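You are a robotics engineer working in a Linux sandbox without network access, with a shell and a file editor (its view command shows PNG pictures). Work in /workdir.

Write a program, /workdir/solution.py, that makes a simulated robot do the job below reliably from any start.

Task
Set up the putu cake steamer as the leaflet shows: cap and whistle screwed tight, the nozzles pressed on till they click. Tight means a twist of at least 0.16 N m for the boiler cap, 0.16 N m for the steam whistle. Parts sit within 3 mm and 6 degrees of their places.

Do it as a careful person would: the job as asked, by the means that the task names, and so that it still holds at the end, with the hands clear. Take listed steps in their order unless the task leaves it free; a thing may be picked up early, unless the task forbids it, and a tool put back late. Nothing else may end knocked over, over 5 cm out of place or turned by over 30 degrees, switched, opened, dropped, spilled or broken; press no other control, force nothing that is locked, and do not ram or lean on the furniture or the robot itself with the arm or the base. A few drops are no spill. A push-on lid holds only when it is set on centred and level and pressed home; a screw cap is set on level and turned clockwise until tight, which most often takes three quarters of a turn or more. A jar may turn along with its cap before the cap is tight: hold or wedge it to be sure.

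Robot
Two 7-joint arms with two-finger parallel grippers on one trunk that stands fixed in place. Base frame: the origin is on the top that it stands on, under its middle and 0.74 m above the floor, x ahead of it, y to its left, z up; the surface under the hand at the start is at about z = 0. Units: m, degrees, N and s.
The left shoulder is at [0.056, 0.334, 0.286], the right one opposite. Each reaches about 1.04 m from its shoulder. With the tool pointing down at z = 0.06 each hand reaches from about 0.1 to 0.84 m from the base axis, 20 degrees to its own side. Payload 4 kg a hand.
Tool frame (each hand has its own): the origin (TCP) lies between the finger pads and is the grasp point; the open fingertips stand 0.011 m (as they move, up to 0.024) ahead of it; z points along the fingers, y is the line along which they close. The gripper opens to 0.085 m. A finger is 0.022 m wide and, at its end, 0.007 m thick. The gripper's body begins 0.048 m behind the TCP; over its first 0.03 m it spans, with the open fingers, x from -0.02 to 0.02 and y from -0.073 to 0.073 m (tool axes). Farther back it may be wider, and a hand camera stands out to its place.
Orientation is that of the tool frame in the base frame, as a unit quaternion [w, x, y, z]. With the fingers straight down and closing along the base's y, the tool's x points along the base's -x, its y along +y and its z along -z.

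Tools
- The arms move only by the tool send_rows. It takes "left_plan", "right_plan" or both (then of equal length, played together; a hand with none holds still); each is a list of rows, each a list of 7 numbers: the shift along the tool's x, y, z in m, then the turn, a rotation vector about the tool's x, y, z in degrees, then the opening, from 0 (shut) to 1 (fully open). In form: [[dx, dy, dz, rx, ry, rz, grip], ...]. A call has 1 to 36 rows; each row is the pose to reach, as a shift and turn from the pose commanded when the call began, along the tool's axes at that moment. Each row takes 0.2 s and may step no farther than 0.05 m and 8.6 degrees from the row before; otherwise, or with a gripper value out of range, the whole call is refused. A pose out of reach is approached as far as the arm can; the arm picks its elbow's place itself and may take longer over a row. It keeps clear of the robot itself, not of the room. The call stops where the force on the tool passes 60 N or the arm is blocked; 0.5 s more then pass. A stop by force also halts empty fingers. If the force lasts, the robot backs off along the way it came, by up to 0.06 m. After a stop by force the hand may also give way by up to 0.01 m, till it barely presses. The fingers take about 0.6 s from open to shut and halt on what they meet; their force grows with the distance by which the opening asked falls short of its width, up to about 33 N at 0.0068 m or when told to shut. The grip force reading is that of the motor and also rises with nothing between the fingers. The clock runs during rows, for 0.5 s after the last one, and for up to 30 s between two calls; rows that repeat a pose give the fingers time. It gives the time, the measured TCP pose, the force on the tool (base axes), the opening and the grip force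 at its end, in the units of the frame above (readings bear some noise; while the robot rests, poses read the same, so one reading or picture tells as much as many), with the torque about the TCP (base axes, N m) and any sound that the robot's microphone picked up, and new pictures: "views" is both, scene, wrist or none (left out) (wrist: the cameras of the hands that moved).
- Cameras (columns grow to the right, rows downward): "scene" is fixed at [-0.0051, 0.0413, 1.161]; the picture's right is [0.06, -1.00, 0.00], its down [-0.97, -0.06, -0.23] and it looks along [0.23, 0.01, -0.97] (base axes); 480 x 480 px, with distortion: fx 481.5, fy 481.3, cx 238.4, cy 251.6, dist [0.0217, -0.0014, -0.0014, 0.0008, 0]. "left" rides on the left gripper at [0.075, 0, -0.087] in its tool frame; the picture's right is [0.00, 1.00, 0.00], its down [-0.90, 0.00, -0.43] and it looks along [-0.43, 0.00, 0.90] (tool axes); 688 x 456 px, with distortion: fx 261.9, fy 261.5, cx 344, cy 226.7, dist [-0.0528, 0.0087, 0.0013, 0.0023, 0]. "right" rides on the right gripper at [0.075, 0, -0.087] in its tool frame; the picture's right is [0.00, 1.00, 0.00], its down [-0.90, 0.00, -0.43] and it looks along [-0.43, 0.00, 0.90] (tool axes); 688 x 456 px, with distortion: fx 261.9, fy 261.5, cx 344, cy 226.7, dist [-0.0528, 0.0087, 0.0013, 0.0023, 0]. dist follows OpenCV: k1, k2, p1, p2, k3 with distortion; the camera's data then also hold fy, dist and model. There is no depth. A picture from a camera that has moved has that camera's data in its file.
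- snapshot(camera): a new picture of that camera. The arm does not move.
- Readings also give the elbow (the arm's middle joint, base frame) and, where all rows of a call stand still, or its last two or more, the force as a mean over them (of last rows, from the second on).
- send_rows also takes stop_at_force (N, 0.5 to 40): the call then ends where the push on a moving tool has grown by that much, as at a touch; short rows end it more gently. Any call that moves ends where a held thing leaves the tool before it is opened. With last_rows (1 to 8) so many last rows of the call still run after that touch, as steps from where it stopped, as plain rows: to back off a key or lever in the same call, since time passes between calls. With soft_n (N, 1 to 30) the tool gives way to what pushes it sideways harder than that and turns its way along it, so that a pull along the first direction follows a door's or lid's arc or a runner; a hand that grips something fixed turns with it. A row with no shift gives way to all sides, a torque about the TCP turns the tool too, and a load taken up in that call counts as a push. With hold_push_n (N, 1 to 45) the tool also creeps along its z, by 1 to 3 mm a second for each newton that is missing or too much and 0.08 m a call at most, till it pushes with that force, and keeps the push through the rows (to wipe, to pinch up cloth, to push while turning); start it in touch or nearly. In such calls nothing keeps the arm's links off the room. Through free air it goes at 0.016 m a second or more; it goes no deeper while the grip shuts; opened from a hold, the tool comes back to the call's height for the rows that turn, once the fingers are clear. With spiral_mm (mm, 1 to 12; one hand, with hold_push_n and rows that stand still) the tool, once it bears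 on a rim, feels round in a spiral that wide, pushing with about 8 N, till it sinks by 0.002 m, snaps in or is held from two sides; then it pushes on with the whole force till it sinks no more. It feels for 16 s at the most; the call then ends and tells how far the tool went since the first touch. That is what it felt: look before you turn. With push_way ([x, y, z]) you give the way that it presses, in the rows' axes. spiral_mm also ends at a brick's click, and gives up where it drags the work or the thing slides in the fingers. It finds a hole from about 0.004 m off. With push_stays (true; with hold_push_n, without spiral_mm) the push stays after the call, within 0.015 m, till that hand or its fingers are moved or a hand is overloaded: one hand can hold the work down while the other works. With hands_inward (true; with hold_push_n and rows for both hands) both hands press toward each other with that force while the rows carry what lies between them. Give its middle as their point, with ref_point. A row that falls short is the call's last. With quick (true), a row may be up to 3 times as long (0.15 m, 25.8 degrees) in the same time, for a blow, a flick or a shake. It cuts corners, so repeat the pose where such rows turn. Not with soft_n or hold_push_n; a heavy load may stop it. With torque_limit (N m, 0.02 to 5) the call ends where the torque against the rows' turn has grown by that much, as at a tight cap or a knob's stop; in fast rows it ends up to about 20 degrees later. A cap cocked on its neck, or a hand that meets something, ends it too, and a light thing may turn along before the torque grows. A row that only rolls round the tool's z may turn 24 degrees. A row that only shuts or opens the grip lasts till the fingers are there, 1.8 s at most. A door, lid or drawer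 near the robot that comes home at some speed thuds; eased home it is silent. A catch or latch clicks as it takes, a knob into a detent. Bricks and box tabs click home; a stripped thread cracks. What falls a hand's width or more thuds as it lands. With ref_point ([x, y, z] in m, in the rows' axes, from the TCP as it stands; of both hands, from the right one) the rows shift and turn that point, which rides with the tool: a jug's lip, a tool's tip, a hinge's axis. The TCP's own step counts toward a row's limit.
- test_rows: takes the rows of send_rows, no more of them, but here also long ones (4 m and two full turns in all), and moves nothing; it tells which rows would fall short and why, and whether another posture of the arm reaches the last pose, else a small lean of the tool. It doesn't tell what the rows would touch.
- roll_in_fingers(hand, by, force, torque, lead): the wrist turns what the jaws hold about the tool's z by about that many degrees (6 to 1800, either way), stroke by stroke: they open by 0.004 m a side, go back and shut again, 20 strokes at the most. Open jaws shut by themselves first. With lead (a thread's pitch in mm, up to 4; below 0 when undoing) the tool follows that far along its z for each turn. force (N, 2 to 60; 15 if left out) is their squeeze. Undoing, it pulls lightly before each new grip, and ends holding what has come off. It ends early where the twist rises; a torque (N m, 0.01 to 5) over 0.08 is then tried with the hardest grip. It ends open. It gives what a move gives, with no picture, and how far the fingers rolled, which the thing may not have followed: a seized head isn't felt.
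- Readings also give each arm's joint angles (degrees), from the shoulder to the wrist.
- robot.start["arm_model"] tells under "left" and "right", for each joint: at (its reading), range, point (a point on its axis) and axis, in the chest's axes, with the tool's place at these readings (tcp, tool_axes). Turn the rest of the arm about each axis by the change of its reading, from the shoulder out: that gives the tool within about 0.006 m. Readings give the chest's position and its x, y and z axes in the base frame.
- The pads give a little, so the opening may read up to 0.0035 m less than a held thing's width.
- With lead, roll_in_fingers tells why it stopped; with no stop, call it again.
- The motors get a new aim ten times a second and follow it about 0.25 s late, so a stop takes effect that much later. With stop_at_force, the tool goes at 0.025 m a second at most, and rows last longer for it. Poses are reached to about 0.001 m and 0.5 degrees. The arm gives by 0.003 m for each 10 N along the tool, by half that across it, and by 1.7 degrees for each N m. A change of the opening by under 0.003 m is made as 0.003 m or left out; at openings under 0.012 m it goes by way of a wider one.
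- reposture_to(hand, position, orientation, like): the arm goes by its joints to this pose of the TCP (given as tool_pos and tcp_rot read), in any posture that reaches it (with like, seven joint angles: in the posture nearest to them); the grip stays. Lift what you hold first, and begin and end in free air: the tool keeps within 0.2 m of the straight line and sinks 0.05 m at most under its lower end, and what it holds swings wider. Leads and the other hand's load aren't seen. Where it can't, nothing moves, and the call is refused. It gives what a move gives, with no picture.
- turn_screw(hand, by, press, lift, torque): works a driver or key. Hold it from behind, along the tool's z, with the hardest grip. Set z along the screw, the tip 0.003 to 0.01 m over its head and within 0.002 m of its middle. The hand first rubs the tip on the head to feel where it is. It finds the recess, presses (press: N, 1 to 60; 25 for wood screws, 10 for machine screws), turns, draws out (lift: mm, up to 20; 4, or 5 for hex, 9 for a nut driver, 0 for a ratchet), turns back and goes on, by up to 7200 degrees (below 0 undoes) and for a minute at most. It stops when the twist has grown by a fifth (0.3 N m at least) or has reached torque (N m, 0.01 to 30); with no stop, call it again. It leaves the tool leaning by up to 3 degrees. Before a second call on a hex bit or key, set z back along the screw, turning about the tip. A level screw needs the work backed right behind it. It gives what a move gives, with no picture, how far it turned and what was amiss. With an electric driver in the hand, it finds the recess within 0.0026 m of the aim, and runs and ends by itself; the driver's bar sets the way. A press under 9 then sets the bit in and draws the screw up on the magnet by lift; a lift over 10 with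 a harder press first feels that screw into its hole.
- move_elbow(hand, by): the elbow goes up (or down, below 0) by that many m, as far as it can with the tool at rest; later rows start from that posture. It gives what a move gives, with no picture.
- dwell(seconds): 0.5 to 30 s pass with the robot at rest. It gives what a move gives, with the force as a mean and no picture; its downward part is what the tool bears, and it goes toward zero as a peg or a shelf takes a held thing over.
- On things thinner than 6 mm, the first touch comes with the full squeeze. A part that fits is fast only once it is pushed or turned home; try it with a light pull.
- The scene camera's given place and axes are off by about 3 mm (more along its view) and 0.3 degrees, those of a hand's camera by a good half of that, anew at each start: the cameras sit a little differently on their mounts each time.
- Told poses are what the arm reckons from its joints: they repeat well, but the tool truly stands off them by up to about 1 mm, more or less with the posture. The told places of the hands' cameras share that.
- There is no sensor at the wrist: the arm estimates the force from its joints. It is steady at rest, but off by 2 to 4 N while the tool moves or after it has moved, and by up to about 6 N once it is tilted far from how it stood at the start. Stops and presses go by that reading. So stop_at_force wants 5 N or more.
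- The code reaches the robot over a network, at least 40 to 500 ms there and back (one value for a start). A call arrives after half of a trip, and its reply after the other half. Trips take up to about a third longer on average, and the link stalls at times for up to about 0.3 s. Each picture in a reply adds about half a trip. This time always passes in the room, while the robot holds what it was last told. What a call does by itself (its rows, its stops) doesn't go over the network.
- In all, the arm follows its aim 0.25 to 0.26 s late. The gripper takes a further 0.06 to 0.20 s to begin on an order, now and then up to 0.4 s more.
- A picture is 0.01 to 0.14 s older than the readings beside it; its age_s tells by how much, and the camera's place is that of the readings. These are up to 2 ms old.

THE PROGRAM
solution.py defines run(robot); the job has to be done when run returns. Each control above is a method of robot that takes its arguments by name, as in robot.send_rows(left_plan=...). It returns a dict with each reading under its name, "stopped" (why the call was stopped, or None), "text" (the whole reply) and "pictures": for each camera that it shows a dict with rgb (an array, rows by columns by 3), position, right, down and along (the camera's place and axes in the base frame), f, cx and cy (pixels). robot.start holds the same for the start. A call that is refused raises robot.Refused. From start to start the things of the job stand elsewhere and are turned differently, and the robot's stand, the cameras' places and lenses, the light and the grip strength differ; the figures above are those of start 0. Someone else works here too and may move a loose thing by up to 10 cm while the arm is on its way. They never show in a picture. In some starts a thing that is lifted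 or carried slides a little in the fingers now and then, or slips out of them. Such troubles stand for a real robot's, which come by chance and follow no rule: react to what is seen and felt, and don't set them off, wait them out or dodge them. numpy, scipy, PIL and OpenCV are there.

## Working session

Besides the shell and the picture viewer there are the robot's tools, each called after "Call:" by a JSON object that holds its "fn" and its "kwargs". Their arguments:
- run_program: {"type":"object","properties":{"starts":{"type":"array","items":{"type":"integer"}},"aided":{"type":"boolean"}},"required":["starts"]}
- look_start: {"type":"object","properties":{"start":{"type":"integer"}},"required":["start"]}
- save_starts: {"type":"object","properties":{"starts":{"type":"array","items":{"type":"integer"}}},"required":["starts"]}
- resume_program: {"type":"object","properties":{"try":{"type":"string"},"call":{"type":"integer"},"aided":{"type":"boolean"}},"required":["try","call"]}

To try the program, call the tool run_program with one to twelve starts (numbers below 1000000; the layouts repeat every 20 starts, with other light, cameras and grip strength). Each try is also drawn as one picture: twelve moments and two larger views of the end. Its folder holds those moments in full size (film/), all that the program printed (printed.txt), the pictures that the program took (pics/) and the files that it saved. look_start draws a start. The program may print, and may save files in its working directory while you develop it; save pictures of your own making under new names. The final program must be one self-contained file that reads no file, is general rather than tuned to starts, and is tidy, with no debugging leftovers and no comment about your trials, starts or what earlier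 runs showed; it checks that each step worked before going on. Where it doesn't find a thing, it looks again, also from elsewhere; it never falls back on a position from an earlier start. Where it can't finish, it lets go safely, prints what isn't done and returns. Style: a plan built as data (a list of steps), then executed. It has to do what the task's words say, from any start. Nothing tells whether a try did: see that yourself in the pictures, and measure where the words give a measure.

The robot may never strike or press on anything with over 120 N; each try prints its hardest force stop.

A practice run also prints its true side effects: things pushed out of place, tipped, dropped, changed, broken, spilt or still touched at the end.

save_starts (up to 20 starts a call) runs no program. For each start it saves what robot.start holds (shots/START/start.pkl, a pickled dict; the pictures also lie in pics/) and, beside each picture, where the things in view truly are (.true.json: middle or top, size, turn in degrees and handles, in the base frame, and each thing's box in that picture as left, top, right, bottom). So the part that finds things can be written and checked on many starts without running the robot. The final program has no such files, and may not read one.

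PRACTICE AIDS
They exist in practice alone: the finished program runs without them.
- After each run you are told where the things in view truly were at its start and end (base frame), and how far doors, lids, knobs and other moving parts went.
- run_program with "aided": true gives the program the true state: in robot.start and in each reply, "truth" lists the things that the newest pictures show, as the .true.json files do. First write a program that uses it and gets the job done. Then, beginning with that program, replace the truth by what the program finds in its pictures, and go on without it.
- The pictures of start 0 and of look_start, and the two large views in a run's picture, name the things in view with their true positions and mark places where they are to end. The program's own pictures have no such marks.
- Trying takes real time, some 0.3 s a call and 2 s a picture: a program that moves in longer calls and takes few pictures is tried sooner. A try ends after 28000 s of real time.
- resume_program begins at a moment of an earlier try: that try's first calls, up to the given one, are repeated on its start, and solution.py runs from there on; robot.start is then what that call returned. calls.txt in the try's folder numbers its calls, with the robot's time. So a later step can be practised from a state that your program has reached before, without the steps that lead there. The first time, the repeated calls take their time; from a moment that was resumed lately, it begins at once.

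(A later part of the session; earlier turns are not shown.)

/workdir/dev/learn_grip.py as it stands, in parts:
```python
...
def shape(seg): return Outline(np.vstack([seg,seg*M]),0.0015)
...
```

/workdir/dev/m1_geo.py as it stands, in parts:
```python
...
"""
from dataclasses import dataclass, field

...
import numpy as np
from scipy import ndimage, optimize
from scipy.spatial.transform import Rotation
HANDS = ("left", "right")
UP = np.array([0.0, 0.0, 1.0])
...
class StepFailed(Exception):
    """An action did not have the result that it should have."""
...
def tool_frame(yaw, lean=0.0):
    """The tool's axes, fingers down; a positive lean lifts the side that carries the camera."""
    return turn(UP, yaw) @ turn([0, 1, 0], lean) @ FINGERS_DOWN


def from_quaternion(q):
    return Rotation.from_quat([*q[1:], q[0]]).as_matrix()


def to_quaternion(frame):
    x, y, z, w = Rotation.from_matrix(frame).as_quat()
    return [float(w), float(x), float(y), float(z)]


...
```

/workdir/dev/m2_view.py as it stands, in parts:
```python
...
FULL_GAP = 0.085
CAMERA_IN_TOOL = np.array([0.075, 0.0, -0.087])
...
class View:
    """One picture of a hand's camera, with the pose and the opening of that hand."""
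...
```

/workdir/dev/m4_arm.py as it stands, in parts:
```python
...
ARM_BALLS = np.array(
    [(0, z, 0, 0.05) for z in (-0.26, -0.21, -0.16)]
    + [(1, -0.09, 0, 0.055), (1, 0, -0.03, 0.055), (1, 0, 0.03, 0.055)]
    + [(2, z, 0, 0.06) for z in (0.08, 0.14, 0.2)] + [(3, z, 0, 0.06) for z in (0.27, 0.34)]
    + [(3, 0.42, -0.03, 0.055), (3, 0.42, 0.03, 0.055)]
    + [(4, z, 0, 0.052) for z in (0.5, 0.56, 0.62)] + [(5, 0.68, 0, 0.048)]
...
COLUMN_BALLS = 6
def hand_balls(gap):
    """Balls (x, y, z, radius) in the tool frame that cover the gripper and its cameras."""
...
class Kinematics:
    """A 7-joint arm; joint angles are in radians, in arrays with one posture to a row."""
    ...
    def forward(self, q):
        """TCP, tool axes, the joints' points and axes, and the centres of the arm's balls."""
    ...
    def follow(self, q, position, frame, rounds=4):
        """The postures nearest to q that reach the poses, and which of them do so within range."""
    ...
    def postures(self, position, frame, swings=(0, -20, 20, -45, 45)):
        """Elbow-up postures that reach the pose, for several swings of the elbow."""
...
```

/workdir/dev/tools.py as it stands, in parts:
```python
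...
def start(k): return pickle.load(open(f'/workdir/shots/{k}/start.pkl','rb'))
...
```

View /tmp/a.png

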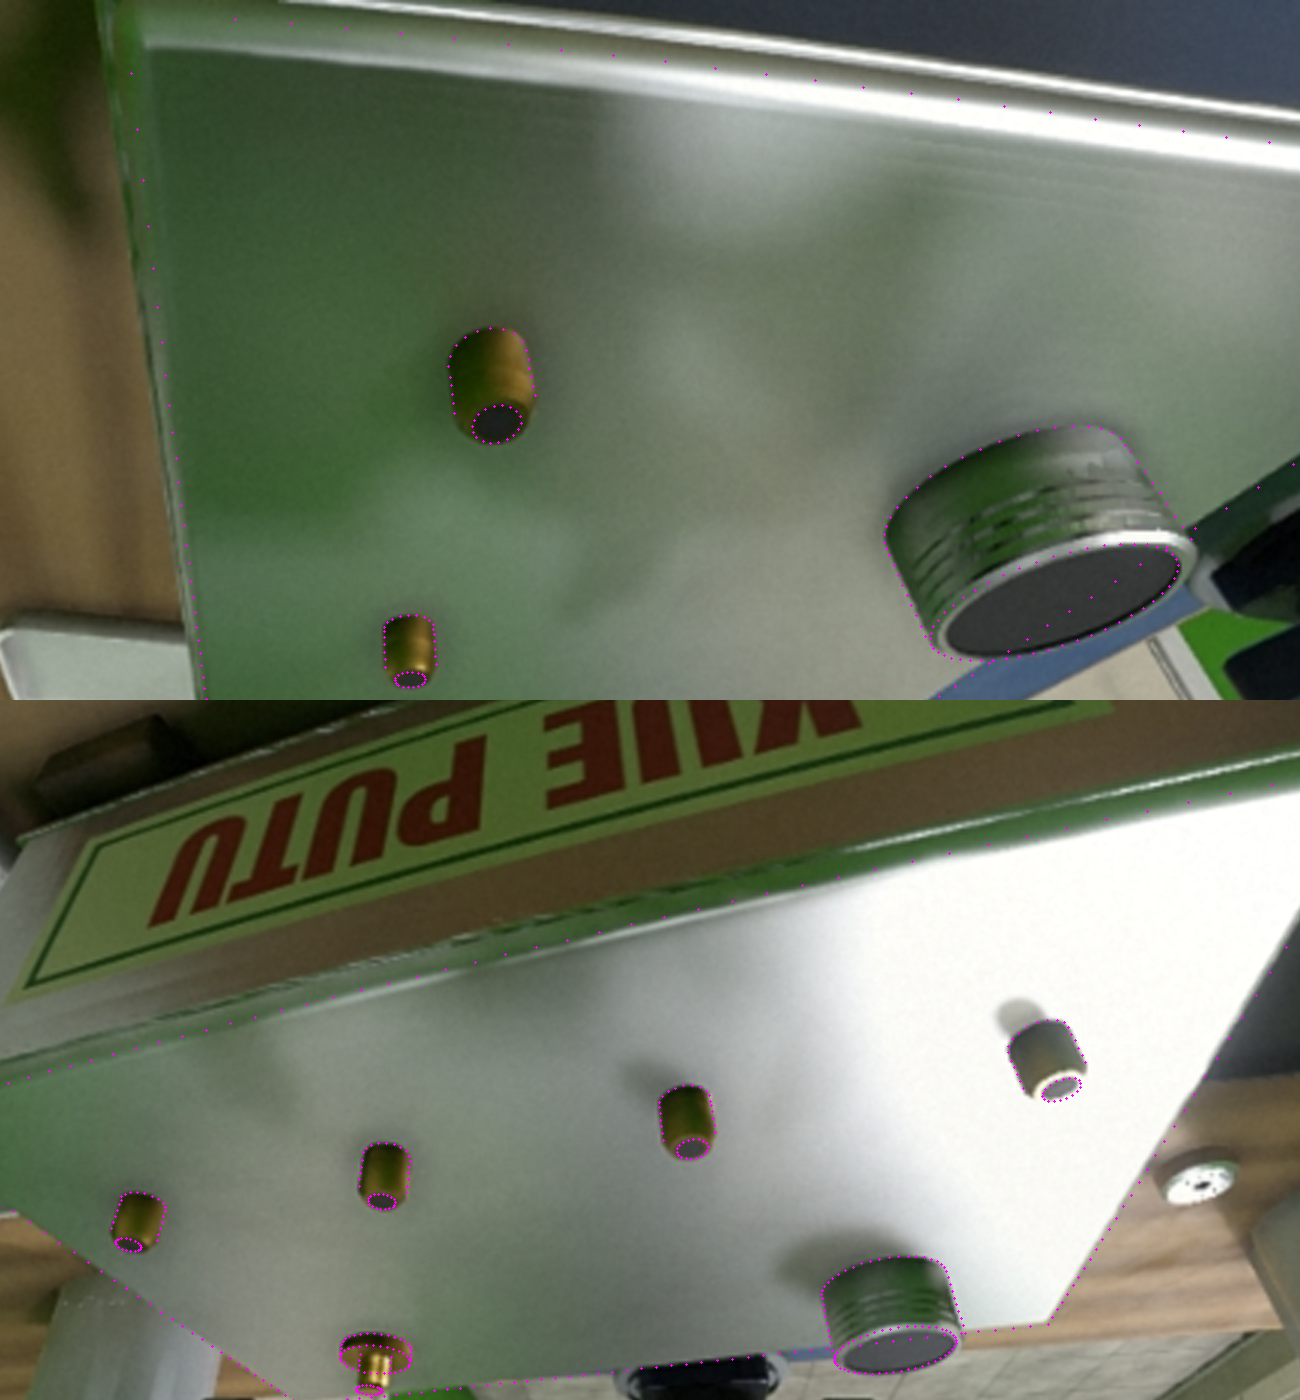

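```bash
cd /workdir; cat > dev/m6_hand.py <<'E'

# ---------------------------------------------------------------- moving a hand

ARM_MARGIN, TRAVEL_MARGIN, TRAVEL_HEIGHT = 0.015, 0.02, 0.09
REST_POSTURE = np.radians([0, -22, 0, 108, 0, 94, 150])


class Hand:
    """One arm with its gripper and camera; its moves are checked against the known room."""

    def __init__(self, name, robot, room):
        self.name, self.robot, self.room = name, robot, room
        self.side = 1 if name == "left" else -1
        self.arm = Kinematics(robot.start["arm_model"][name], np.array(robot.start["chest position"]))
        self.other, self.mount, self.opening = None, np.zeros(6), 1.0
        self.load = np.empty((0, 4))
        self.read(robot.start)

    def read(self, reply):
        self.reply = reply
        self.position = np.array(reply[self.name + "_tool_pos"])
        self.frame = from_quaternion(reply[self.name + "_tcp_rot"])
        self.posture = np.radians(reply[self.name + "_joint angles"])
        self.gap = reply[self.name + "_finger_gap"]
        return reply

    def look(self):
        reply = self.read(self.robot.snapshot(camera=self.name))
        return View(reply["pictures"][self.name], self.gap, self.mount)

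    def play(self, rows, **options):
        plan = [[*map(float, row), self.opening] for row in rows]
        return self.read(self.robot.send_rows(**{self.name + "_plan": plan}, views="none", **options))

    def shift(self, by, step=0.03, **options):
        """Moves the tool along a straight line; tells whether it got to the end."""
        count = int(np.linalg.norm(by) / step) + 1
        shares = np.r_[np.arange(1, count + 1) / count, 1]
        return not self.play([[*(by @ self.frame * s), 0, 0, 0] for s in shares], **options)["stopped"]

    def set_gap(self, gap):
        self.opening = float(np.clip(gap / FULL_GAP, 0, 1))
        self.play([np.zeros(6)])

    def balls(self, postures, tool_balls):
        """The centres of the arm's balls and of the given balls of the tool frame."""
        position, frame, _, _, arm = self.arm.forward(postures)
        return arm, position[:, None] + tool_balls[:, :3] @ frame.transpose(0, 2, 1)

    def bulk(self):
        """The balls that cover this arm as it stands."""
        tool = np.vstack([hand_balls(self.gap), self.load])
        arm, hand = self.balls(self.posture[None], tool)
        return np.c_[np.vstack([arm[0], hand[0]]), np.r_[ARM_BALLS[:, 3], tool[:, 3]]]

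    def spare(self, postures, tool_balls, without=(), with_other=True):
        """The room left in each posture: around the arm, around the tool, and under the tool."""
        arm, tool = self.balls(postures, tool_balls)
        column = np.c_[arm[0, :COLUMN_BALLS], ARM_BALLS[:COLUMN_BALLS, 3]]
        arm, radii = arm[:, COLUMN_BALLS:], ARM_BALLS[COLUMN_BALLS:, 3]
        other = self.other.bulk() if with_other else self.other.bulk()[:COLUMN_BALLS]
        other = other[other[:, 3] > 0.008] + [0, 0, 0, 0.015]
        around_arm = np.minimum(self.room.distance(arm), ball_distance(arm, other)) - radii
        around_tool = np.minimum(self.room.distance(tool, without),
                                 ball_distance(tool, np.vstack([other, column]))) - tool_balls[:, 3]
        return around_arm.min(1), around_tool.min(1), (tool[..., 2] - tool_balls[:, 3]).min(1)

    def route(self, goal):
        """The postures to pass on a clear way to the goal, or None."""
        tool = np.vstack([hand_balls(self.gap), self.load])
        ends = np.array([self.posture, goal])
        wanted = np.minimum([ARM_MARGIN, TRAVEL_MARGIN, TRAVEL_HEIGHT],
                            np.min(self.spare(ends, tool), axis=1) - 0.002)
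        position, frame = self.arm.forward(ends)[:2]
        nodes = list(ends)
        for rise in (0.04, 0.1, 0.18):
            raised, good = self.arm.follow(ends, position + UP * rise, frame, 8)
            nodes += list(raised[good])
        middle = ends.mean(0)
        nodes += [np.r_[middle[0], np.radians([lean, 0, bend, 0, 180 - lean - bend]), roll]
                  for lean, bend in ((10, 100), (-5, 95)) for roll in (*ends[:, 6], middle[6])]

        def clear(a, b):
            way = np.linspace(a, b, int(np.abs(b - a)[:6].max() / 0.04 + abs(b - a)[6] / 0.15) + 3)
            return (np.min(self.spare(way, tool), axis=1) >= wanted).all()

        reached, queue = set(), [(0.0, 0.0, [0])]
        while queue:
            _, cost, path = heapq.heappop(queue)
            if path[-1] in reached or (len(path) > 1 and not clear(nodes[path[-2]], nodes[path[-1]])):
                continue
            if path[-1] == 1:
                return [nodes[i] for i in path[1:]]
            reached.add(path[-1])
            for i, node in enumerate(nodes):
                longer = cost + 0.4 + np.abs(node - nodes[path[-1]]).max()
                heapq.heappush(queue, (longer + np.abs(goal - node).max(), longer, path + [i]))
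        return None

    def travel(self, goal):
        """Goes to a posture through free air; the other arm makes way where it has to."""
        route = self.route(goal) if self.spare(goal[None], hand_balls(self.gap))[0][0] > 0 else None
        if route is None or self.crowded(goal):
            self.other.rest()
            route = self.route(goal)
        self.go_along(route)

    def crowded(self, goal):
        tool = hand_balls(self.gap)
        arm, hand = self.balls(goal[None], tool)
        near = ball_distance(np.vstack([arm[0], hand[0]]), self.other.bulk()) - np.r_[ARM_BALLS[:, 3], tool[:, 3]]
        return near.min() < 0.1

    def go_along(self, route):
        if route is None:
            raise StepFailed(f"the {self.name} arm has no clear way")
        for posture in route:
            position, frame = (a[0] for a in self.arm.forward(posture[None])[:2])
            try:
                reply = self.read(self.robot.reposture_to(
                    hand=self.name, position=position.tolist(), orientation=to_quaternion(frame),
                    like=np.degrees(posture).tolist()))
            except self.robot.Refused as refusal:
                raise StepFailed(f"the {self.name} arm can't go there: {refusal}") from refusal
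            if reply["stopped"] or np.linalg.norm(self.position - position) > 0.01:
                raise StepFailed(f"the {self.name} arm was stopped on its way")

    def rest(self):
        """Folds the arm up over its own column, out of the other arm's way."""
        posture = np.r_[REST_POSTURE[:6], np.clip(self.posture[6], -REST_POSTURE[6], REST_POSTURE[6])]
        if np.abs(posture - self.posture).max() > 0.2:
            self.go_along(self.route(posture))

E
cat >> dev/m4_arm.py <<'E'

def ball_distance(points, balls):
    flat = points.reshape(-1, 3)
    return (spatial.distance.cdist(flat, balls[:, :3]) - balls[:, 3]).min(1).reshape(points.shape[:-1])

E
sed -i 's/^from scipy import ndimage, optimize/from scipy import ndimage, spatial/; s/^from dataclasses import dataclass, field/import heapq\nfrom dataclasses import dataclass/' dev/m1_geo.py
cat > dev/ex4.py <<'E'
import pickle
class Room0:
    def distance(s,P,without=()):
        return np.minimum.reduce([0.47-P[...,1],P[...,2],np.where(P[...,1]>-0.1,np.maximum((0.42+0.5*P[...,2]-P[...,0])*0.89,P[...,2]-0.27),1),np.maximum(P[...,2]-0.135,np.abs(P[...,1])-0.3)])
def run(robot):
    room=Room0(); H={n:Hand(n,robot,room) for n in HANDS}; H['left'].other=H['right']; H['right'].other=H['left']
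    T=[t for t in robot.start['truth'] if 'boiler' in t['name'] and 'cap' not in t['name']][0]
    shots=[(n,robot.start['pictures'][n],robot.start['truth']) for n in HANDS]
    b=T['centre']
    for n,cam,yaw,lean in [('left',(0.37,0.28,0.38),25,12),('left',(0.24,0.27,0.34),35,25),('right',(b[0]+0.03,b[1],0.36),0,12),('right',(0.37,-0.28,0.36),-20,12),('right',(0.21,-0.28,0.33),-20,25)]:
        h=H[n]; R=tool_frame(yaw,lean); Q=h.arm.postures(np.array(cam)-R@CAMERA_IN_TOOL,R,(0,-20,20))
        a,t,_=h.spare(Q,hand_balls(0.085),with_other=False); Q=Q[(a>0.01)&(t>0.01)]
        if not len(Q): print('none',n,cam); continue
        h.travel(Q[np.abs(Q-h.posture).max(1).argmin()])
        r=robot.snapshot(camera=n); shots.append((n,r['pictures'][n],r['truth']))
    pickle.dump(shots,open('survey.pkl','wb'))
E
cat dev/m1_geo.py dev/m2_view.py dev/m4_arm.py dev/m6_hand.py dev/ex4.py > solution.py
```

```text
(no output)
```

Call:
{"fn": "run_program", "kwargs": {"starts": [1,4,5,7,8,10,12,16,17,18], "aided": true}}

```text
start 1: the program ran to its end; ended at 12 s after 10 calls; force stops 0; side effects: none; picture: runs/006_start1/film.png
truly, at the start (base frame, m): steamer boiler middle [0.3, 0.043, 0.068], turned 15.0 degrees; sieve disc middle [0.24, -0.171, 0.01], turned 180.0 degrees; green bamboo tube middle [0.307, -0.392, 0.042], turned -20.0 degrees; sieve disc middle [0.267, -0.261, 0.01], turned -94.0 degrees; yellow bamboo tube middle [0.421, -0.346, 0.042], turned 98.0 degrees; sieve disc middle [0.125, -0.265, 0.006], turned -148.0 degrees; green bamboo tube middle [0.449, -0.169, 0.043], turned 90.0 degrees; sieve disc middle [0.252, -0.323, 0.01], turned 175.0 degrees; yellow bamboo tube middle [0.345, -0.232, 0.042], turned -142.0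 degrees; boiler cap middle [0.4, 0.252, 0.012], turned -36.0 degrees; steam whistle middle [0.341, 0.398, 0.016], turned -80.0 degrees; steam nozzle middle [0.24, 0.44, 0.022], turned 180.0 degrees; steam nozzle middle [0.317, 0.297, 0.022], turned 166.0 degrees; steam nozzle middle [0.24, 0.306, 0.022], turned 180.0 degrees; steam nozzle middle [0.25, 0.241, 0.022], turned 174.0 degrees; black tray middle [0.315, -0.27, 0.007], turned -90.0 degrees
truly, at the end (base frame, m): steamer boiler middle [0.3, 0.043, 0.068], turned 15.0 degrees; sieve disc middle [0.24, -0.171, 0.01], turned 180.0 degrees; green bamboo tube middle [0.307, -0.392, 0.042], turned -20.0 degrees; sieve disc middle [0.267, -0.261, 0.01], turned -94.0 degrees; yellow bamboo tube middle [0.421, -0.346, 0.042], turned 98.0 degrees; sieve disc middle [0.125, -0.265, 0.006], turned -148.0 degrees; green bamboo tube middle [0.449, -0.169, 0.043], turned 90.0 degrees; sieve disc middle [0.252, -0.323, 0.01], turned 175.0 degrees; yellow bamboo tube middle [0.345, -0.232, 0.042], turned -142.0 degrees; boiler cap middle [0.4, 0.252, 0.012], turned -36.0 degrees; steam whistle middle [0.341, 0.398, 0.016], turned -80.0 degrees; steam nozzle middle [0.24, 0.44, 0.022], turned 180.0 degrees; steam nozzle middle [0.317, 0.297, 0.022], turned 166.0 degrees; steam nozzle middle [0.24, 0.306, 0.022], turned 180.0 degrees; steam nozzle middle [0.25, 0.241, 0.022], turned 174.0 degrees; black tray middle [0.315, -0.27, 0.007], turned -90.0 degrees

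start 4: the program ran to its end; ended at 11 s after 10 calls; force stops 0; side effects: none; picture: runs/006_start4/film.png
truly, at the start (base frame, m): steamer boiler middle [0.327, -0.017, 0.068], turned 172.0 degrees; sieve disc middle [0.222, -0.348, 0.01], turned -179.0 degrees; green bamboo tube middle [0.323, -0.263, 0.042], turned -52.0 degrees; sieve disc middle [0.244, -0.269, 0.01], turned 33.0 degrees; yellow bamboo tube middle [0.353, -0.407, 0.042], turned -116.0 degrees; sieve disc middle [0.079, -0.246, 0.006], turned -102.0 degrees; green bamboo tube middle [0.401, -0.266, 0.042], turned 96.0 degrees; sieve disc middle [0.292, -0.381, 0.01], turned 91.0 degrees; yellow bamboo tube middle [0.427, -0.4, 0.042], turned -25.0 degrees; boiler cap middle [0.339, 0.348, 0.012], turned -19.0 degrees; steam whistle middle [0.419, 0.319, 0.016], turned 110.0 degrees; steam nozzle middle [0.239, 0.339, 0.022], turned 147.0 degrees; steam nozzle middle [0.383, 0.484, 0.018], turned 168.0 degrees; steam nozzle middle [0.24, 0.256, 0.022], turned 180.0 degrees; steam nozzle middle [0.381, 0.165, 0.022], turned 147.0 degrees; steamer leaflet middle [0.599, 0.31, 0.133], turned -88.0 degrees
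truly, at the end (base frame, m): steamer boiler middle [0.327, -0.017, 0.068], turned 172.0 degrees; sieve disc middle [0.222, -0.348, 0.01], turned -179.0 degrees; green bamboo tube middle [0.323, -0.263, 0.042], turned -52.0 degrees; sieve disc middle [0.244, -0.269, 0.01], turned 33.0 degrees; yellow bamboo tube middle [0.353, -0.407, 0.042], turned -116.0 degrees; sieve disc middle [0.079, -0.246, 0.006], turned -102.0 degrees; green bamboo tube middle [0.401, -0.266, 0.042], turned 96.0 degrees; sieve disc middle [0.292, -0.381, 0.01], turned 91.0 degrees; yellow bamboo tube middle [0.427, -0.4, 0.042], turned -25.0 degrees; boiler cap middle [0.339, 0.348, 0.012], turned -19.0 degrees; steam whistle middle [0.419, 0.319, 0.016], turned 110.0 degrees; steam nozzle middle [0.239, 0.339, 0.022], turned 147.0 degrees; steam nozzle middle [0.383, 0.484, 0.018], turned 168.0 degrees; steam nozzle middle [0.24, 0.256, 0.022], turned 180.0 degrees; steam nozzle middle [0.381, 0.165, 0.022], turned 147.0 degrees; white tray middle [0.315, 0.29, 0.007], turned -90.0 degrees

start 5: the program ran to its end; ended at 31 s after 12 calls; force stops 0; side effects: none; picture: runs/006_start5/film.png
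truly, at the start (base frame, m): steamer boiler middle [0.264, 0.088, 0.068], turned -180.0 degrees; sieve disc middle [0.132, -0.126, 0.006], turned 101.0 degrees; green bamboo tube middle [0.339, -0.18, 0.042], turned 154.0 degrees; sieve disc middle [0.129, -0.221, 0.006], turned 125.0 degrees; yellow bamboo tube middle [0.413, -0.095, 0.042], turned 9.0 degrees; sieve disc middle [0.24, -0.253, 0.01], turned -180.0 degrees; green bamboo tube middle [0.413, -0.172, 0.042], turned -25.0 degrees; sieve disc middle [0.279, -0.32, 0.01], turned 131.0 degrees; yellow bamboo tube middle [0.42, -0.305, 0.042], turned -114.0 degrees; boiler cap middle [0.426, 0.432, 0.012], turned 58.0 degrees; steam whistle middle [0.364, 0.507, 0.019], turned -92.0 degrees; steam nozzle middle [0.244, 0.464, 0.022], turned -66.0 degrees; steam nozzle middle [0.359, 0.274, 0.022], turned -2.0 degrees; steam nozzle middle [0.227, 0.25, 0.023], turned -92.0 degrees; steam nozzle middle [0.332, 0.351, 0.022], turned -150.0 degrees; steamer leaflet middle [0.583, 0.376, 0.133], turned -91.0 degrees
truly, at the end (base frame, m): steamer boiler middle [0.264, 0.088, 0.068], turned -180.0 degrees; sieve disc middle [0.132, -0.126, 0.006], turned 101.0 degrees; green bamboo tube middle [0.339, -0.18, 0.042], turned 154.0 degrees; sieve disc middle [0.129, -0.221, 0.006], turned 125.0 degrees; yellow bamboo tube middle [0.413, -0.095, 0.042], turned 9.0 degrees; sieve disc middle [0.24, -0.253, 0.01], turned -180.0 degrees; green bamboo tube middle [0.413, -0.172, 0.042], turned -25.0 degrees; sieve disc middle [0.279, -0.32, 0.01], turned 131.0 degrees; yellow bamboo tube middle [0.42, -0.305, 0.042], turned -114.0 degrees; boiler cap middle [0.426, 0.432, 0.012], turned 58.0 degrees; steam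 whistle middle [0.364, 0.507, 0.019], turned -92.0 degrees; steam nozzle middle [0.244, 0.464, 0.022], turned -66.0 degrees; steam nozzle middle [0.359, 0.274, 0.022], turned -2.0 degrees; steam nozzle middle [0.227, 0.25, 0.023], turned -92.0 degrees; steam nozzle middle [0.332, 0.351, 0.022], turned -150.0 degrees; black tray middle [0.315, -0.22, 0.007], turned -90.0 degrees

start 7: the program ran to its end; ended at 11 s after 10 calls; force stops 0; side effects: none; picture: runs/006_start7/film.png
truly, at the start (base frame, m): steamer boiler middle [0.258, 0.014, 0.068], turned -178.0 degrees; sieve disc middle [0.19, -0.171, 0.01], turned 180.0 degrees; green bamboo tube middle [0.297, -0.217, 0.042], turned 21.0 degrees; sieve disc middle [0.172, -0.239, 0.01], turned -92.0 degrees; yellow bamboo tube middle [0.286, -0.292, 0.042], turned 99.0 degrees; sieve disc middle [0.064, -0.225, 0.006], turned -146.0 degrees; green bamboo tube middle [0.376, -0.159, 0.042], turned -71.0 degrees; sieve disc middle [0.284, -0.357, 0.01], turned -107.0 degrees; yellow bamboo tube middle [0.194, -0.379, 0.042], turned -119.0 degrees; boiler cap middle [0.33, 0.47, 0.012], turned -16.0 degrees; steam whistle middle [0.252, 0.482, 0.016], turned 170.0 degrees; steam nozzle middle [0.193, 0.221, 0.022], turned 9.0 degrees; steam nozzle middle [0.359, 0.241, 0.022], turned 15.0 degrees; steam nozzle middle [0.189, 0.446, 0.022], turned 164.0 degrees; steam nozzle middle [0.251, 0.313, 0.022], turned 146.0 degrees; steamer leaflet middle [0.557, 0.307, 0.133], turned -87.0 degrees
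truly, at the end (base frame, m): steamer boiler middle [0.258, 0.014, 0.068], turned -178.0 degrees; sieve disc middle [0.19, -0.171, 0.01], turned 180.0 degrees; green bamboo tube middle [0.297, -0.217, 0.042], turned 21.0 degrees; sieve disc middle [0.172, -0.239, 0.01], turned -92.0 degrees; yellow bamboo tube middle [0.286, -0.292, 0.042], turned 99.0 degrees; sieve disc middle [0.064, -0.225, 0.006], turned -146.0 degrees; green bamboo tube middle [0.376, -0.159, 0.042], turned -71.0 degrees; sieve disc middle [0.284, -0.357, 0.01], turned -107.0 degrees; yellow bamboo tube middle [0.194, -0.379, 0.042], turned -119.0 degrees; boiler cap middle [0.33, 0.47, 0.012], turned -16.0 degrees; steam whistle middle [0.252, 0.482, 0.016], turned 170.0 degrees; steam nozzle middle [0.193, 0.221, 0.022], turned 9.0 degrees; steam nozzle middle [0.359, 0.241, 0.022], turned 15.0 degrees; steam nozzle middle [0.189, 0.446, 0.022], turned 164.0 degrees; steam nozzle middle [0.251, 0.313, 0.022], turned 146.0 degrees; black tray middle [0.265, -0.27, 0.007], turned -90.0 degrees

start 8: the program ran to its end; ended at 12 s after 10 calls; force stops 0; side effects: none; picture: runs/006_start8/film.png
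truly, at the start (base frame, m): steamer boiler middle [0.334, -0.071, 0.068], turned -179.0 degrees; sieve disc middle [0.139, -0.299, 0.006], turned -157.0 degrees; green bamboo tube middle [0.377, -0.278, 0.042], turned 10.0 degrees; sieve disc middle [0.218, -0.312, 0.01], turned 95.0 degrees; yellow bamboo tube middle [0.355, -0.418, 0.042], turned -92.0 degrees; sieve disc middle [0.272, -0.371, 0.01], turned 150.0 degrees; green bamboo tube middle [0.416, -0.364, 0.042], turned 24.0 degrees; sieve disc middle [0.268, -0.477, 0.01], turned -176.0 degrees; yellow bamboo tube middle [0.368, -0.495, 0.042], turned 174.0 degrees; boiler cap middle [0.406, 0.27, 0.012], turned 64.0 degrees; steam whistle middle [0.301, 0.427, 0.012], turned 167.0 degrees; steam nozzle middle [0.24, 0.34, 0.022], turned 180.0 degrees; steam nozzle middle [0.397, 0.404, 0.019], turned -50.0 degrees; steam nozzle middle [0.236, 0.116, 0.022], turned 70.0 degrees; steam nozzle middle [0.386, 0.114, 0.022], turned 51.0 degrees; steamer leaflet middle [0.603, 0.165, 0.133], turned -91.0 degrees
truly, at the end (base frame, m): steamer boiler middle [0.334, -0.071, 0.068], turned -179.0 degrees; sieve disc middle [0.139, -0.299, 0.006], turned -157.0 degrees; green bamboo tube middle [0.377, -0.278, 0.042], turned 10.0 degrees; sieve disc middle [0.218, -0.312, 0.01], turned 95.0 degrees; yellow bamboo tube middle [0.355, -0.418, 0.042], turned -92.0 degrees; sieve disc middle [0.272, -0.371, 0.01], turned 150.0 degrees; green bamboo tube middle [0.416, -0.364, 0.042], turned 24.0 degrees; sieve disc middle [0.268, -0.477, 0.01], turned -176.0 degrees; yellow bamboo tube middle [0.368, -0.495, 0.042], turned 174.0 degrees; boiler cap middle [0.406, 0.27, 0.012], turned 64.0 degrees; steam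 whistle middle [0.301, 0.427, 0.012], turned 167.0 degrees; steam nozzle middle [0.24, 0.34, 0.022], turned 180.0 degrees; steam nozzle middle [0.397, 0.404, 0.019], turned -50.0 degrees; steam nozzle middle [0.236, 0.116, 0.022], turned 70.0 degrees; steam nozzle middle [0.386, 0.114, 0.022], turned 51.0 degrees; white tray middle [0.315, 0.24, 0.007], turned -90.0 degrees

start 10: the program ran to its end; ended at 27 s after 12 calls; force stops 0; side effects: none; picture: runs/006_start10/film.png
truly, at the start (base frame, m): steamer boiler middle [0.24, 0.063, 0.068], turned -7.0 degrees; sieve disc middle [0.09, -0.167, 0.006], turned 121.0 degrees; green bamboo tube middle [0.284, -0.105, 0.042], turned 127.0 degrees; sieve disc middle [0.208, -0.181, 0.01], turned -13.0 degrees; yellow bamboo tube middle [0.39, -0.234, 0.042], turned -116.0 degrees; sieve disc middle [0.289, -0.168, 0.01], turned 104.0 degrees; green bamboo tube middle [0.312, -0.254, 0.042], turned 33.0 degrees; sieve disc middle [0.236, -0.301, 0.01], turned -79.0 degrees; yellow bamboo tube middle [0.302, -0.336, 0.042], turned -150.0 degrees; boiler cap middle [0.407, 0.395, 0.012], turned 69.0 degrees; steam whistle middle [0.398, 0.589, 0.012], turned 72.0 degrees; steam nozzle middle [0.24, 0.49, 0.022], turned 180.0 degrees; steam nozzle middle [0.293, 0.57, 0.018], turned -49.0 degrees; steam nozzle middle [0.24, 0.356, 0.022], turned 180.0 degrees; steam nozzle middle [0.424, 0.306, 0.022], turned 103.0 degrees; steamer leaflet middle [0.57, 0.448, 0.133], turned -89.0 degrees
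truly, at the end (base frame, m): steamer boiler middle [0.24, 0.063, 0.068], turned -7.0 degrees; sieve disc middle [0.09, -0.167, 0.006], turned 121.0 degrees; green bamboo tube middle [0.284, -0.105, 0.042], turned 127.0 degrees; sieve disc middle [0.208, -0.181, 0.01], turned -13.0 degrees; yellow bamboo tube middle [0.39, -0.234, 0.042], turned -116.0 degrees; sieve disc middle [0.289, -0.168, 0.01], turned 104.0 degrees; green bamboo tube middle [0.312, -0.254, 0.042], turned 33.0 degrees; sieve disc middle [0.236, -0.301, 0.01], turned -79.0 degrees; yellow bamboo tube middle [0.302, -0.336, 0.042], turned -150.0 degrees; boiler cap middle [0.407, 0.395, 0.012], turned 69.0 degrees; steam whistle middle [0.398, 0.589, 0.012], turned 72.0 degrees; steam nozzle middle [0.24, 0.49, 0.022], turned 180.0 degrees; steam nozzle middle [0.293, 0.57, 0.018], turned -49.0 degrees; steam nozzle middle [0.24, 0.356, 0.022], turned 180.0 degrees; steam nozzle middle [0.424, 0.306, 0.022], turned 103.0 degrees; black tray middle [0.315, -0.22, 0.007], turned -90.0 degrees

start 12: the program ran to its end; ended at 26 s after 10 calls; force stops 0; side effects: none; picture: runs/006_start12/film.png
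truly, at the start (base frame, m): steamer boiler middle [0.361, 0.086, 0.068], turned -94.0 degrees; sieve disc middle [0.257, -0.263, 0.01], turned -149.0 degrees; green bamboo tube middle [0.33, -0.242, 0.042], turned -164.0 degrees; sieve disc middle [0.04, -0.238, 0.006], turned 131.0 degrees; yellow bamboo tube middle [0.327, -0.134, 0.042], turned 89.0 degrees; sieve disc middle [0.14, -0.244, 0.006], turned -40.0 degrees; green bamboo tube middle [0.438, -0.149, 0.042], turned 108.0 degrees; sieve disc middle [0.406, -0.323, 0.01], turned -129.0 degrees; yellow bamboo tube middle [0.448, -0.252, 0.042], turned 107.0 degrees; boiler cap middle [0.308, 0.499, 0.012], turned 123.0 degrees; steam whistle middle [0.424, 0.369, 0.016], turned -105.0 degrees; steam nozzle middle [0.24, 0.49, 0.022], turned 180.0 degrees; steam nozzle middle [0.411, 0.487, 0.022], turned 141.0 degrees; steam nozzle middle [0.237, 0.304, 0.022], turned 32.0 degrees; steam nozzle middle [0.403, 0.268, 0.022], turned 167.0 degrees; steamer leaflet middle [0.602, 0.44, 0.133], turned -94.0 degrees
truly, at the end (base frame, m): steamer boiler middle [0.361, 0.086, 0.068], turned -94.0 degrees; sieve disc middle [0.257, -0.263, 0.01], turned -149.0 degrees; green bamboo tube middle [0.33, -0.242, 0.042], turned -164.0 degrees; sieve disc middle [0.04, -0.238, 0.006], turned 131.0 degrees; yellow bamboo tube middle [0.327, -0.134, 0.042], turned 89.0 degrees; sieve disc middle [0.14, -0.244, 0.006], turned -40.0 degrees; green bamboo tube middle [0.438, -0.149, 0.042], turned 108.0 degrees; sieve disc middle [0.406, -0.323, 0.01], turned -129.0 degrees; yellow bamboo tube middle [0.448, -0.252, 0.042], turned 107.0 degrees; boiler cap middle [0.308, 0.499, 0.012], turned 123.0 degrees; steam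 whistle middle [0.424, 0.369, 0.016], turned -105.0 degrees; steam nozzle middle [0.24, 0.49, 0.022], turned 180.0 degrees; steam nozzle middle [0.411, 0.487, 0.022], turned 141.0 degrees; steam nozzle middle [0.237, 0.304, 0.022], turned 32.0 degrees; steam nozzle middle [0.403, 0.268, 0.022], turned 167.0 degrees; black tray middle [0.342, -0.223, 0.007], turned -90.0 degrees

start 16: the program ran to its end; ended at 13 s after 10 calls; force stops 0; side effects: none; picture: runs/006_start16/film.png
truly, at the start (base frame, m): steamer boiler middle [0.342, -0.153, 0.068], turned -1.0 degrees; sieve disc middle [0.266, -0.35, 0.01], turned 102.0 degrees; green bamboo tube middle [0.36, -0.311, 0.042], turned -48.0 degrees; sieve disc middle [0.195, -0.386, 0.01], turned 13.0 degrees; yellow bamboo tube middle [0.405, -0.469, 0.042], turned 126.0 degrees; sieve disc middle [0.283, -0.433, 0.01], turned -152.0 degrees; green bamboo tube middle [0.413, -0.395, 0.042], turned -134.0 degrees; sieve disc middle [0.255, -0.513, 0.01], turned -81.0 degrees; yellow bamboo tube middle [0.328, -0.509, 0.042], turned -163.0 degrees; boiler cap middle [0.257, 0.401, 0.008], turned 106.0 degrees; steam whistle middle [0.421, 0.082, 0.015], turned 126.0 degrees; steam nozzle middle [0.24, 0.29, 0.022], turned 180.0 degrees; steam nozzle middle [0.348, 0.398, 0.018], turned 58.0 degrees; steam nozzle middle [0.243, 0.181, 0.022], turned -90.0 degrees; steam nozzle middle [0.27, 0.066, 0.022], turned -102.0 degrees; white tray middle [0.315, 0.19, 0.007], turned -90.0 degrees
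truly, at the end (base frame, m): steamer boiler middle [0.342, -0.153, 0.068], turned -1.0 degrees; sieve disc middle [0.266, -0.35, 0.01], turned 102.0 degrees; green bamboo tube middle [0.36, -0.311, 0.042], turned -48.0 degrees; sieve disc middle [0.195, -0.386, 0.01], turned 13.0 degrees; yellow bamboo tube middle [0.405, -0.469, 0.042], turned 126.0 degrees; sieve disc middle [0.283, -0.433, 0.01], turned -152.0 degrees; green bamboo tube middle [0.413, -0.395, 0.042], turned -134.0 degrees; sieve disc middle [0.255, -0.513, 0.01], turned -81.0 degrees; yellow bamboo tube middle [0.328, -0.509, 0.042], turned -163.0 degrees; boiler cap middle [0.257, 0.401, 0.008], turned 106.0 degrees; steam whistle middle [0.421, 0.082, 0.015], turned 126.0 degrees; steam nozzle middle [0.24, 0.29, 0.022], turned 180.0 degrees; steam nozzle middle [0.348, 0.398, 0.018], turned 58.0 degrees; steam nozzle middle [0.243, 0.181, 0.022], turned -90.0 degrees; steam nozzle middle [0.27, 0.066, 0.022], turned -102.0 degrees; white tray middle [0.315, 0.19, 0.007], turned -90.0 degrees

start 17: the program ran to its end; ended at 15 s after 10 calls; force stops 0; side effects: none; picture: runs/006_start17/film.png
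truly, at the start (base frame, m): steamer boiler middle [0.281, -0.054, 0.068], turned -90.0 degrees; sieve disc middle [0.18, -0.283, 0.01], turned -161.0 degrees; green bamboo tube middle [0.311, -0.263, 0.042], turned -61.0 degrees; sieve disc middle [0.163, -0.341, 0.01], turned 102.0 degrees; yellow bamboo tube middle [0.274, -0.47, 0.042], turned 75.0 degrees; sieve disc middle [0.113, -0.405, 0.006], turned 60.0 degrees; green bamboo tube middle [0.333, -0.347, 0.042], turned 70.0 degrees; sieve disc middle [0.258, -0.39, 0.01], turned 159.0 degrees; yellow bamboo tube middle [0.372, -0.432, 0.042], turned 56.0 degrees; boiler cap middle [0.306, 0.365, 0.012], turned 158.0 degrees; steam whistle middle [0.272, 0.204, 0.016], turned 123.0 degrees; steam nozzle middle [0.19, 0.34, 0.022], turned 180.0 degrees; steam nozzle middle [0.379, 0.181, 0.022], turned 28.0 degrees; steam nozzle middle [0.19, 0.206, 0.022], turned -180.0 degrees; steam nozzle middle [0.26, 0.139, 0.022], turned -180.0 degrees; steamer leaflet middle [0.529, 0.212, 0.133], turned -90.0 degrees
truly, at the end (base frame, m): steamer boiler middle [0.281, -0.054, 0.068], turned -90.0 degrees; sieve disc middle [0.18, -0.283, 0.01], turned -161.0 degrees; green bamboo tube middle [0.311, -0.263, 0.042], turned -61.0 degrees; sieve disc middle [0.163, -0.341, 0.01], turned 102.0 degrees; yellow bamboo tube middle [0.274, -0.47, 0.042], turned 75.0 degrees; sieve disc middle [0.113, -0.405, 0.006], turned 60.0 degrees; green bamboo tube middle [0.333, -0.347, 0.042], turned 70.0 degrees; sieve disc middle [0.258, -0.39, 0.01], turned 159.0 degrees; yellow bamboo tube middle [0.372, -0.432, 0.042], turned 56.0 degrees; boiler cap middle [0.306, 0.365, 0.012], turned 158.0 degrees; steam whistle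 middle [0.272, 0.204, 0.016], turned 123.0 degrees; steam nozzle middle [0.19, 0.34, 0.022], turned 180.0 degrees; steam nozzle middle [0.379, 0.181, 0.022], turned 28.0 degrees; steam nozzle middle [0.19, 0.206, 0.022], turned -180.0 degrees; steam nozzle middle [0.26, 0.139, 0.022], turned -180.0 degrees; white tray middle [0.265, 0.24, 0.007], turned -90.0 degrees

start 18: the program ran to its end; ended at 12 s after 10 calls; force stops 0; side effects: none; picture: runs/006_start18/film.png
truly, at the start (base frame, m): steamer boiler middle [0.342, -0.018, 0.068], turned -89.0 degrees; sieve disc middle [0.135, -0.241, 0.006], turned -140.0 degrees; green bamboo tube middle [0.337, -0.291, 0.042], turned 61.0 degrees; sieve disc middle [0.218, -0.346, 0.01], turned -117.0 degrees; yellow bamboo tube middle [0.343, -0.455, 0.042], turned 159.0 degrees; sieve disc middle [0.281, -0.357, 0.01], turned 45.0 degrees; green bamboo tube middle [0.258, -0.42, 0.042], turned 69.0 degrees; sieve disc middle [0.277, -0.205, 0.01], turned -18.0 degrees; yellow bamboo tube middle [0.416, -0.368, 0.042], turned -65.0 degrees; boiler cap middle [0.375, 0.293, 0.012], turned -4.0 degrees; steam whistle middle [0.329, 0.415, 0.016], turned 2.0 degrees; steam nozzle middle [0.239, 0.352, 0.022], turned 120.0 degrees; steam nozzle middle [0.424, 0.404, 0.022], turned 148.0 degrees; steam nozzle middle [0.235, 0.182, 0.022], turned 14.0 degrees; steam nozzle middle [0.411, 0.18, 0.022], turned -95.0 degrees; black tray middle [0.318, -0.334, 0.007], turned -91.0 degrees
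truly, at the end (base frame, m): steamer boiler middle [0.342, -0.018, 0.068], turned -89.0 degrees; sieve disc middle [0.135, -0.241, 0.006], turned -140.0 degrees; green bamboo tube middle [0.337, -0.291, 0.042], turned 61.0 degrees; sieve disc middle [0.218, -0.346, 0.01], turned -117.0 degrees; yellow bamboo tube middle [0.343, -0.455, 0.042], turned 159.0 degrees; sieve disc middle [0.281, -0.357, 0.01], turned 45.0 degrees; green bamboo tube middle [0.258, -0.42, 0.042], turned 69.0 degrees; sieve disc middle [0.277, -0.205, 0.01], turned -18.0 degrees; yellow bamboo tube middle [0.416, -0.368, 0.042], turned -65.0 degrees; boiler cap middle [0.375, 0.293, 0.012], turned -4.0 degrees; steam whistle middle [0.329, 0.415, 0.016], turned 2.0 degrees; steam nozzle middle [0.239, 0.352, 0.022], turned 120.0 degrees; steam nozzle middle [0.424, 0.404, 0.022], turned 148.0 degrees; steam nozzle middle [0.235, 0.182, 0.022], turned 14.0 degrees; steam nozzle middle [0.411, 0.18, 0.022], turned -95.0 degrees; white tray middle [0.315, 0.29, 0.007], turned -90.0 degrees
```

```bash
cd /workdir; ls -l --time-style=full-iso runs/*/survey.pkl | awk '{print $7,$9}'
```

```text
16:41:27.403818567 runs/006_start1/survey.pkl
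16:41:38.512214415 runs/006_start10/survey.pkl
16:41:36.832479095 runs/006_start12/survey.pkl
16:40:49.049000193 runs/006_start16/survey.pkl
16:42:03.306450967 runs/006_start17/survey.pkl
16:40:46.978247669 runs/006_start18/survey.pkl
16:40:47.057197212 runs/006_start4/survey.pkl
16:41:12.270248594 runs/006_start5/survey.pkl
16:41:22.084275314 runs/006_start7/survey.pkl
16:42:00.276149707 runs/006_start8/survey.pkl
```

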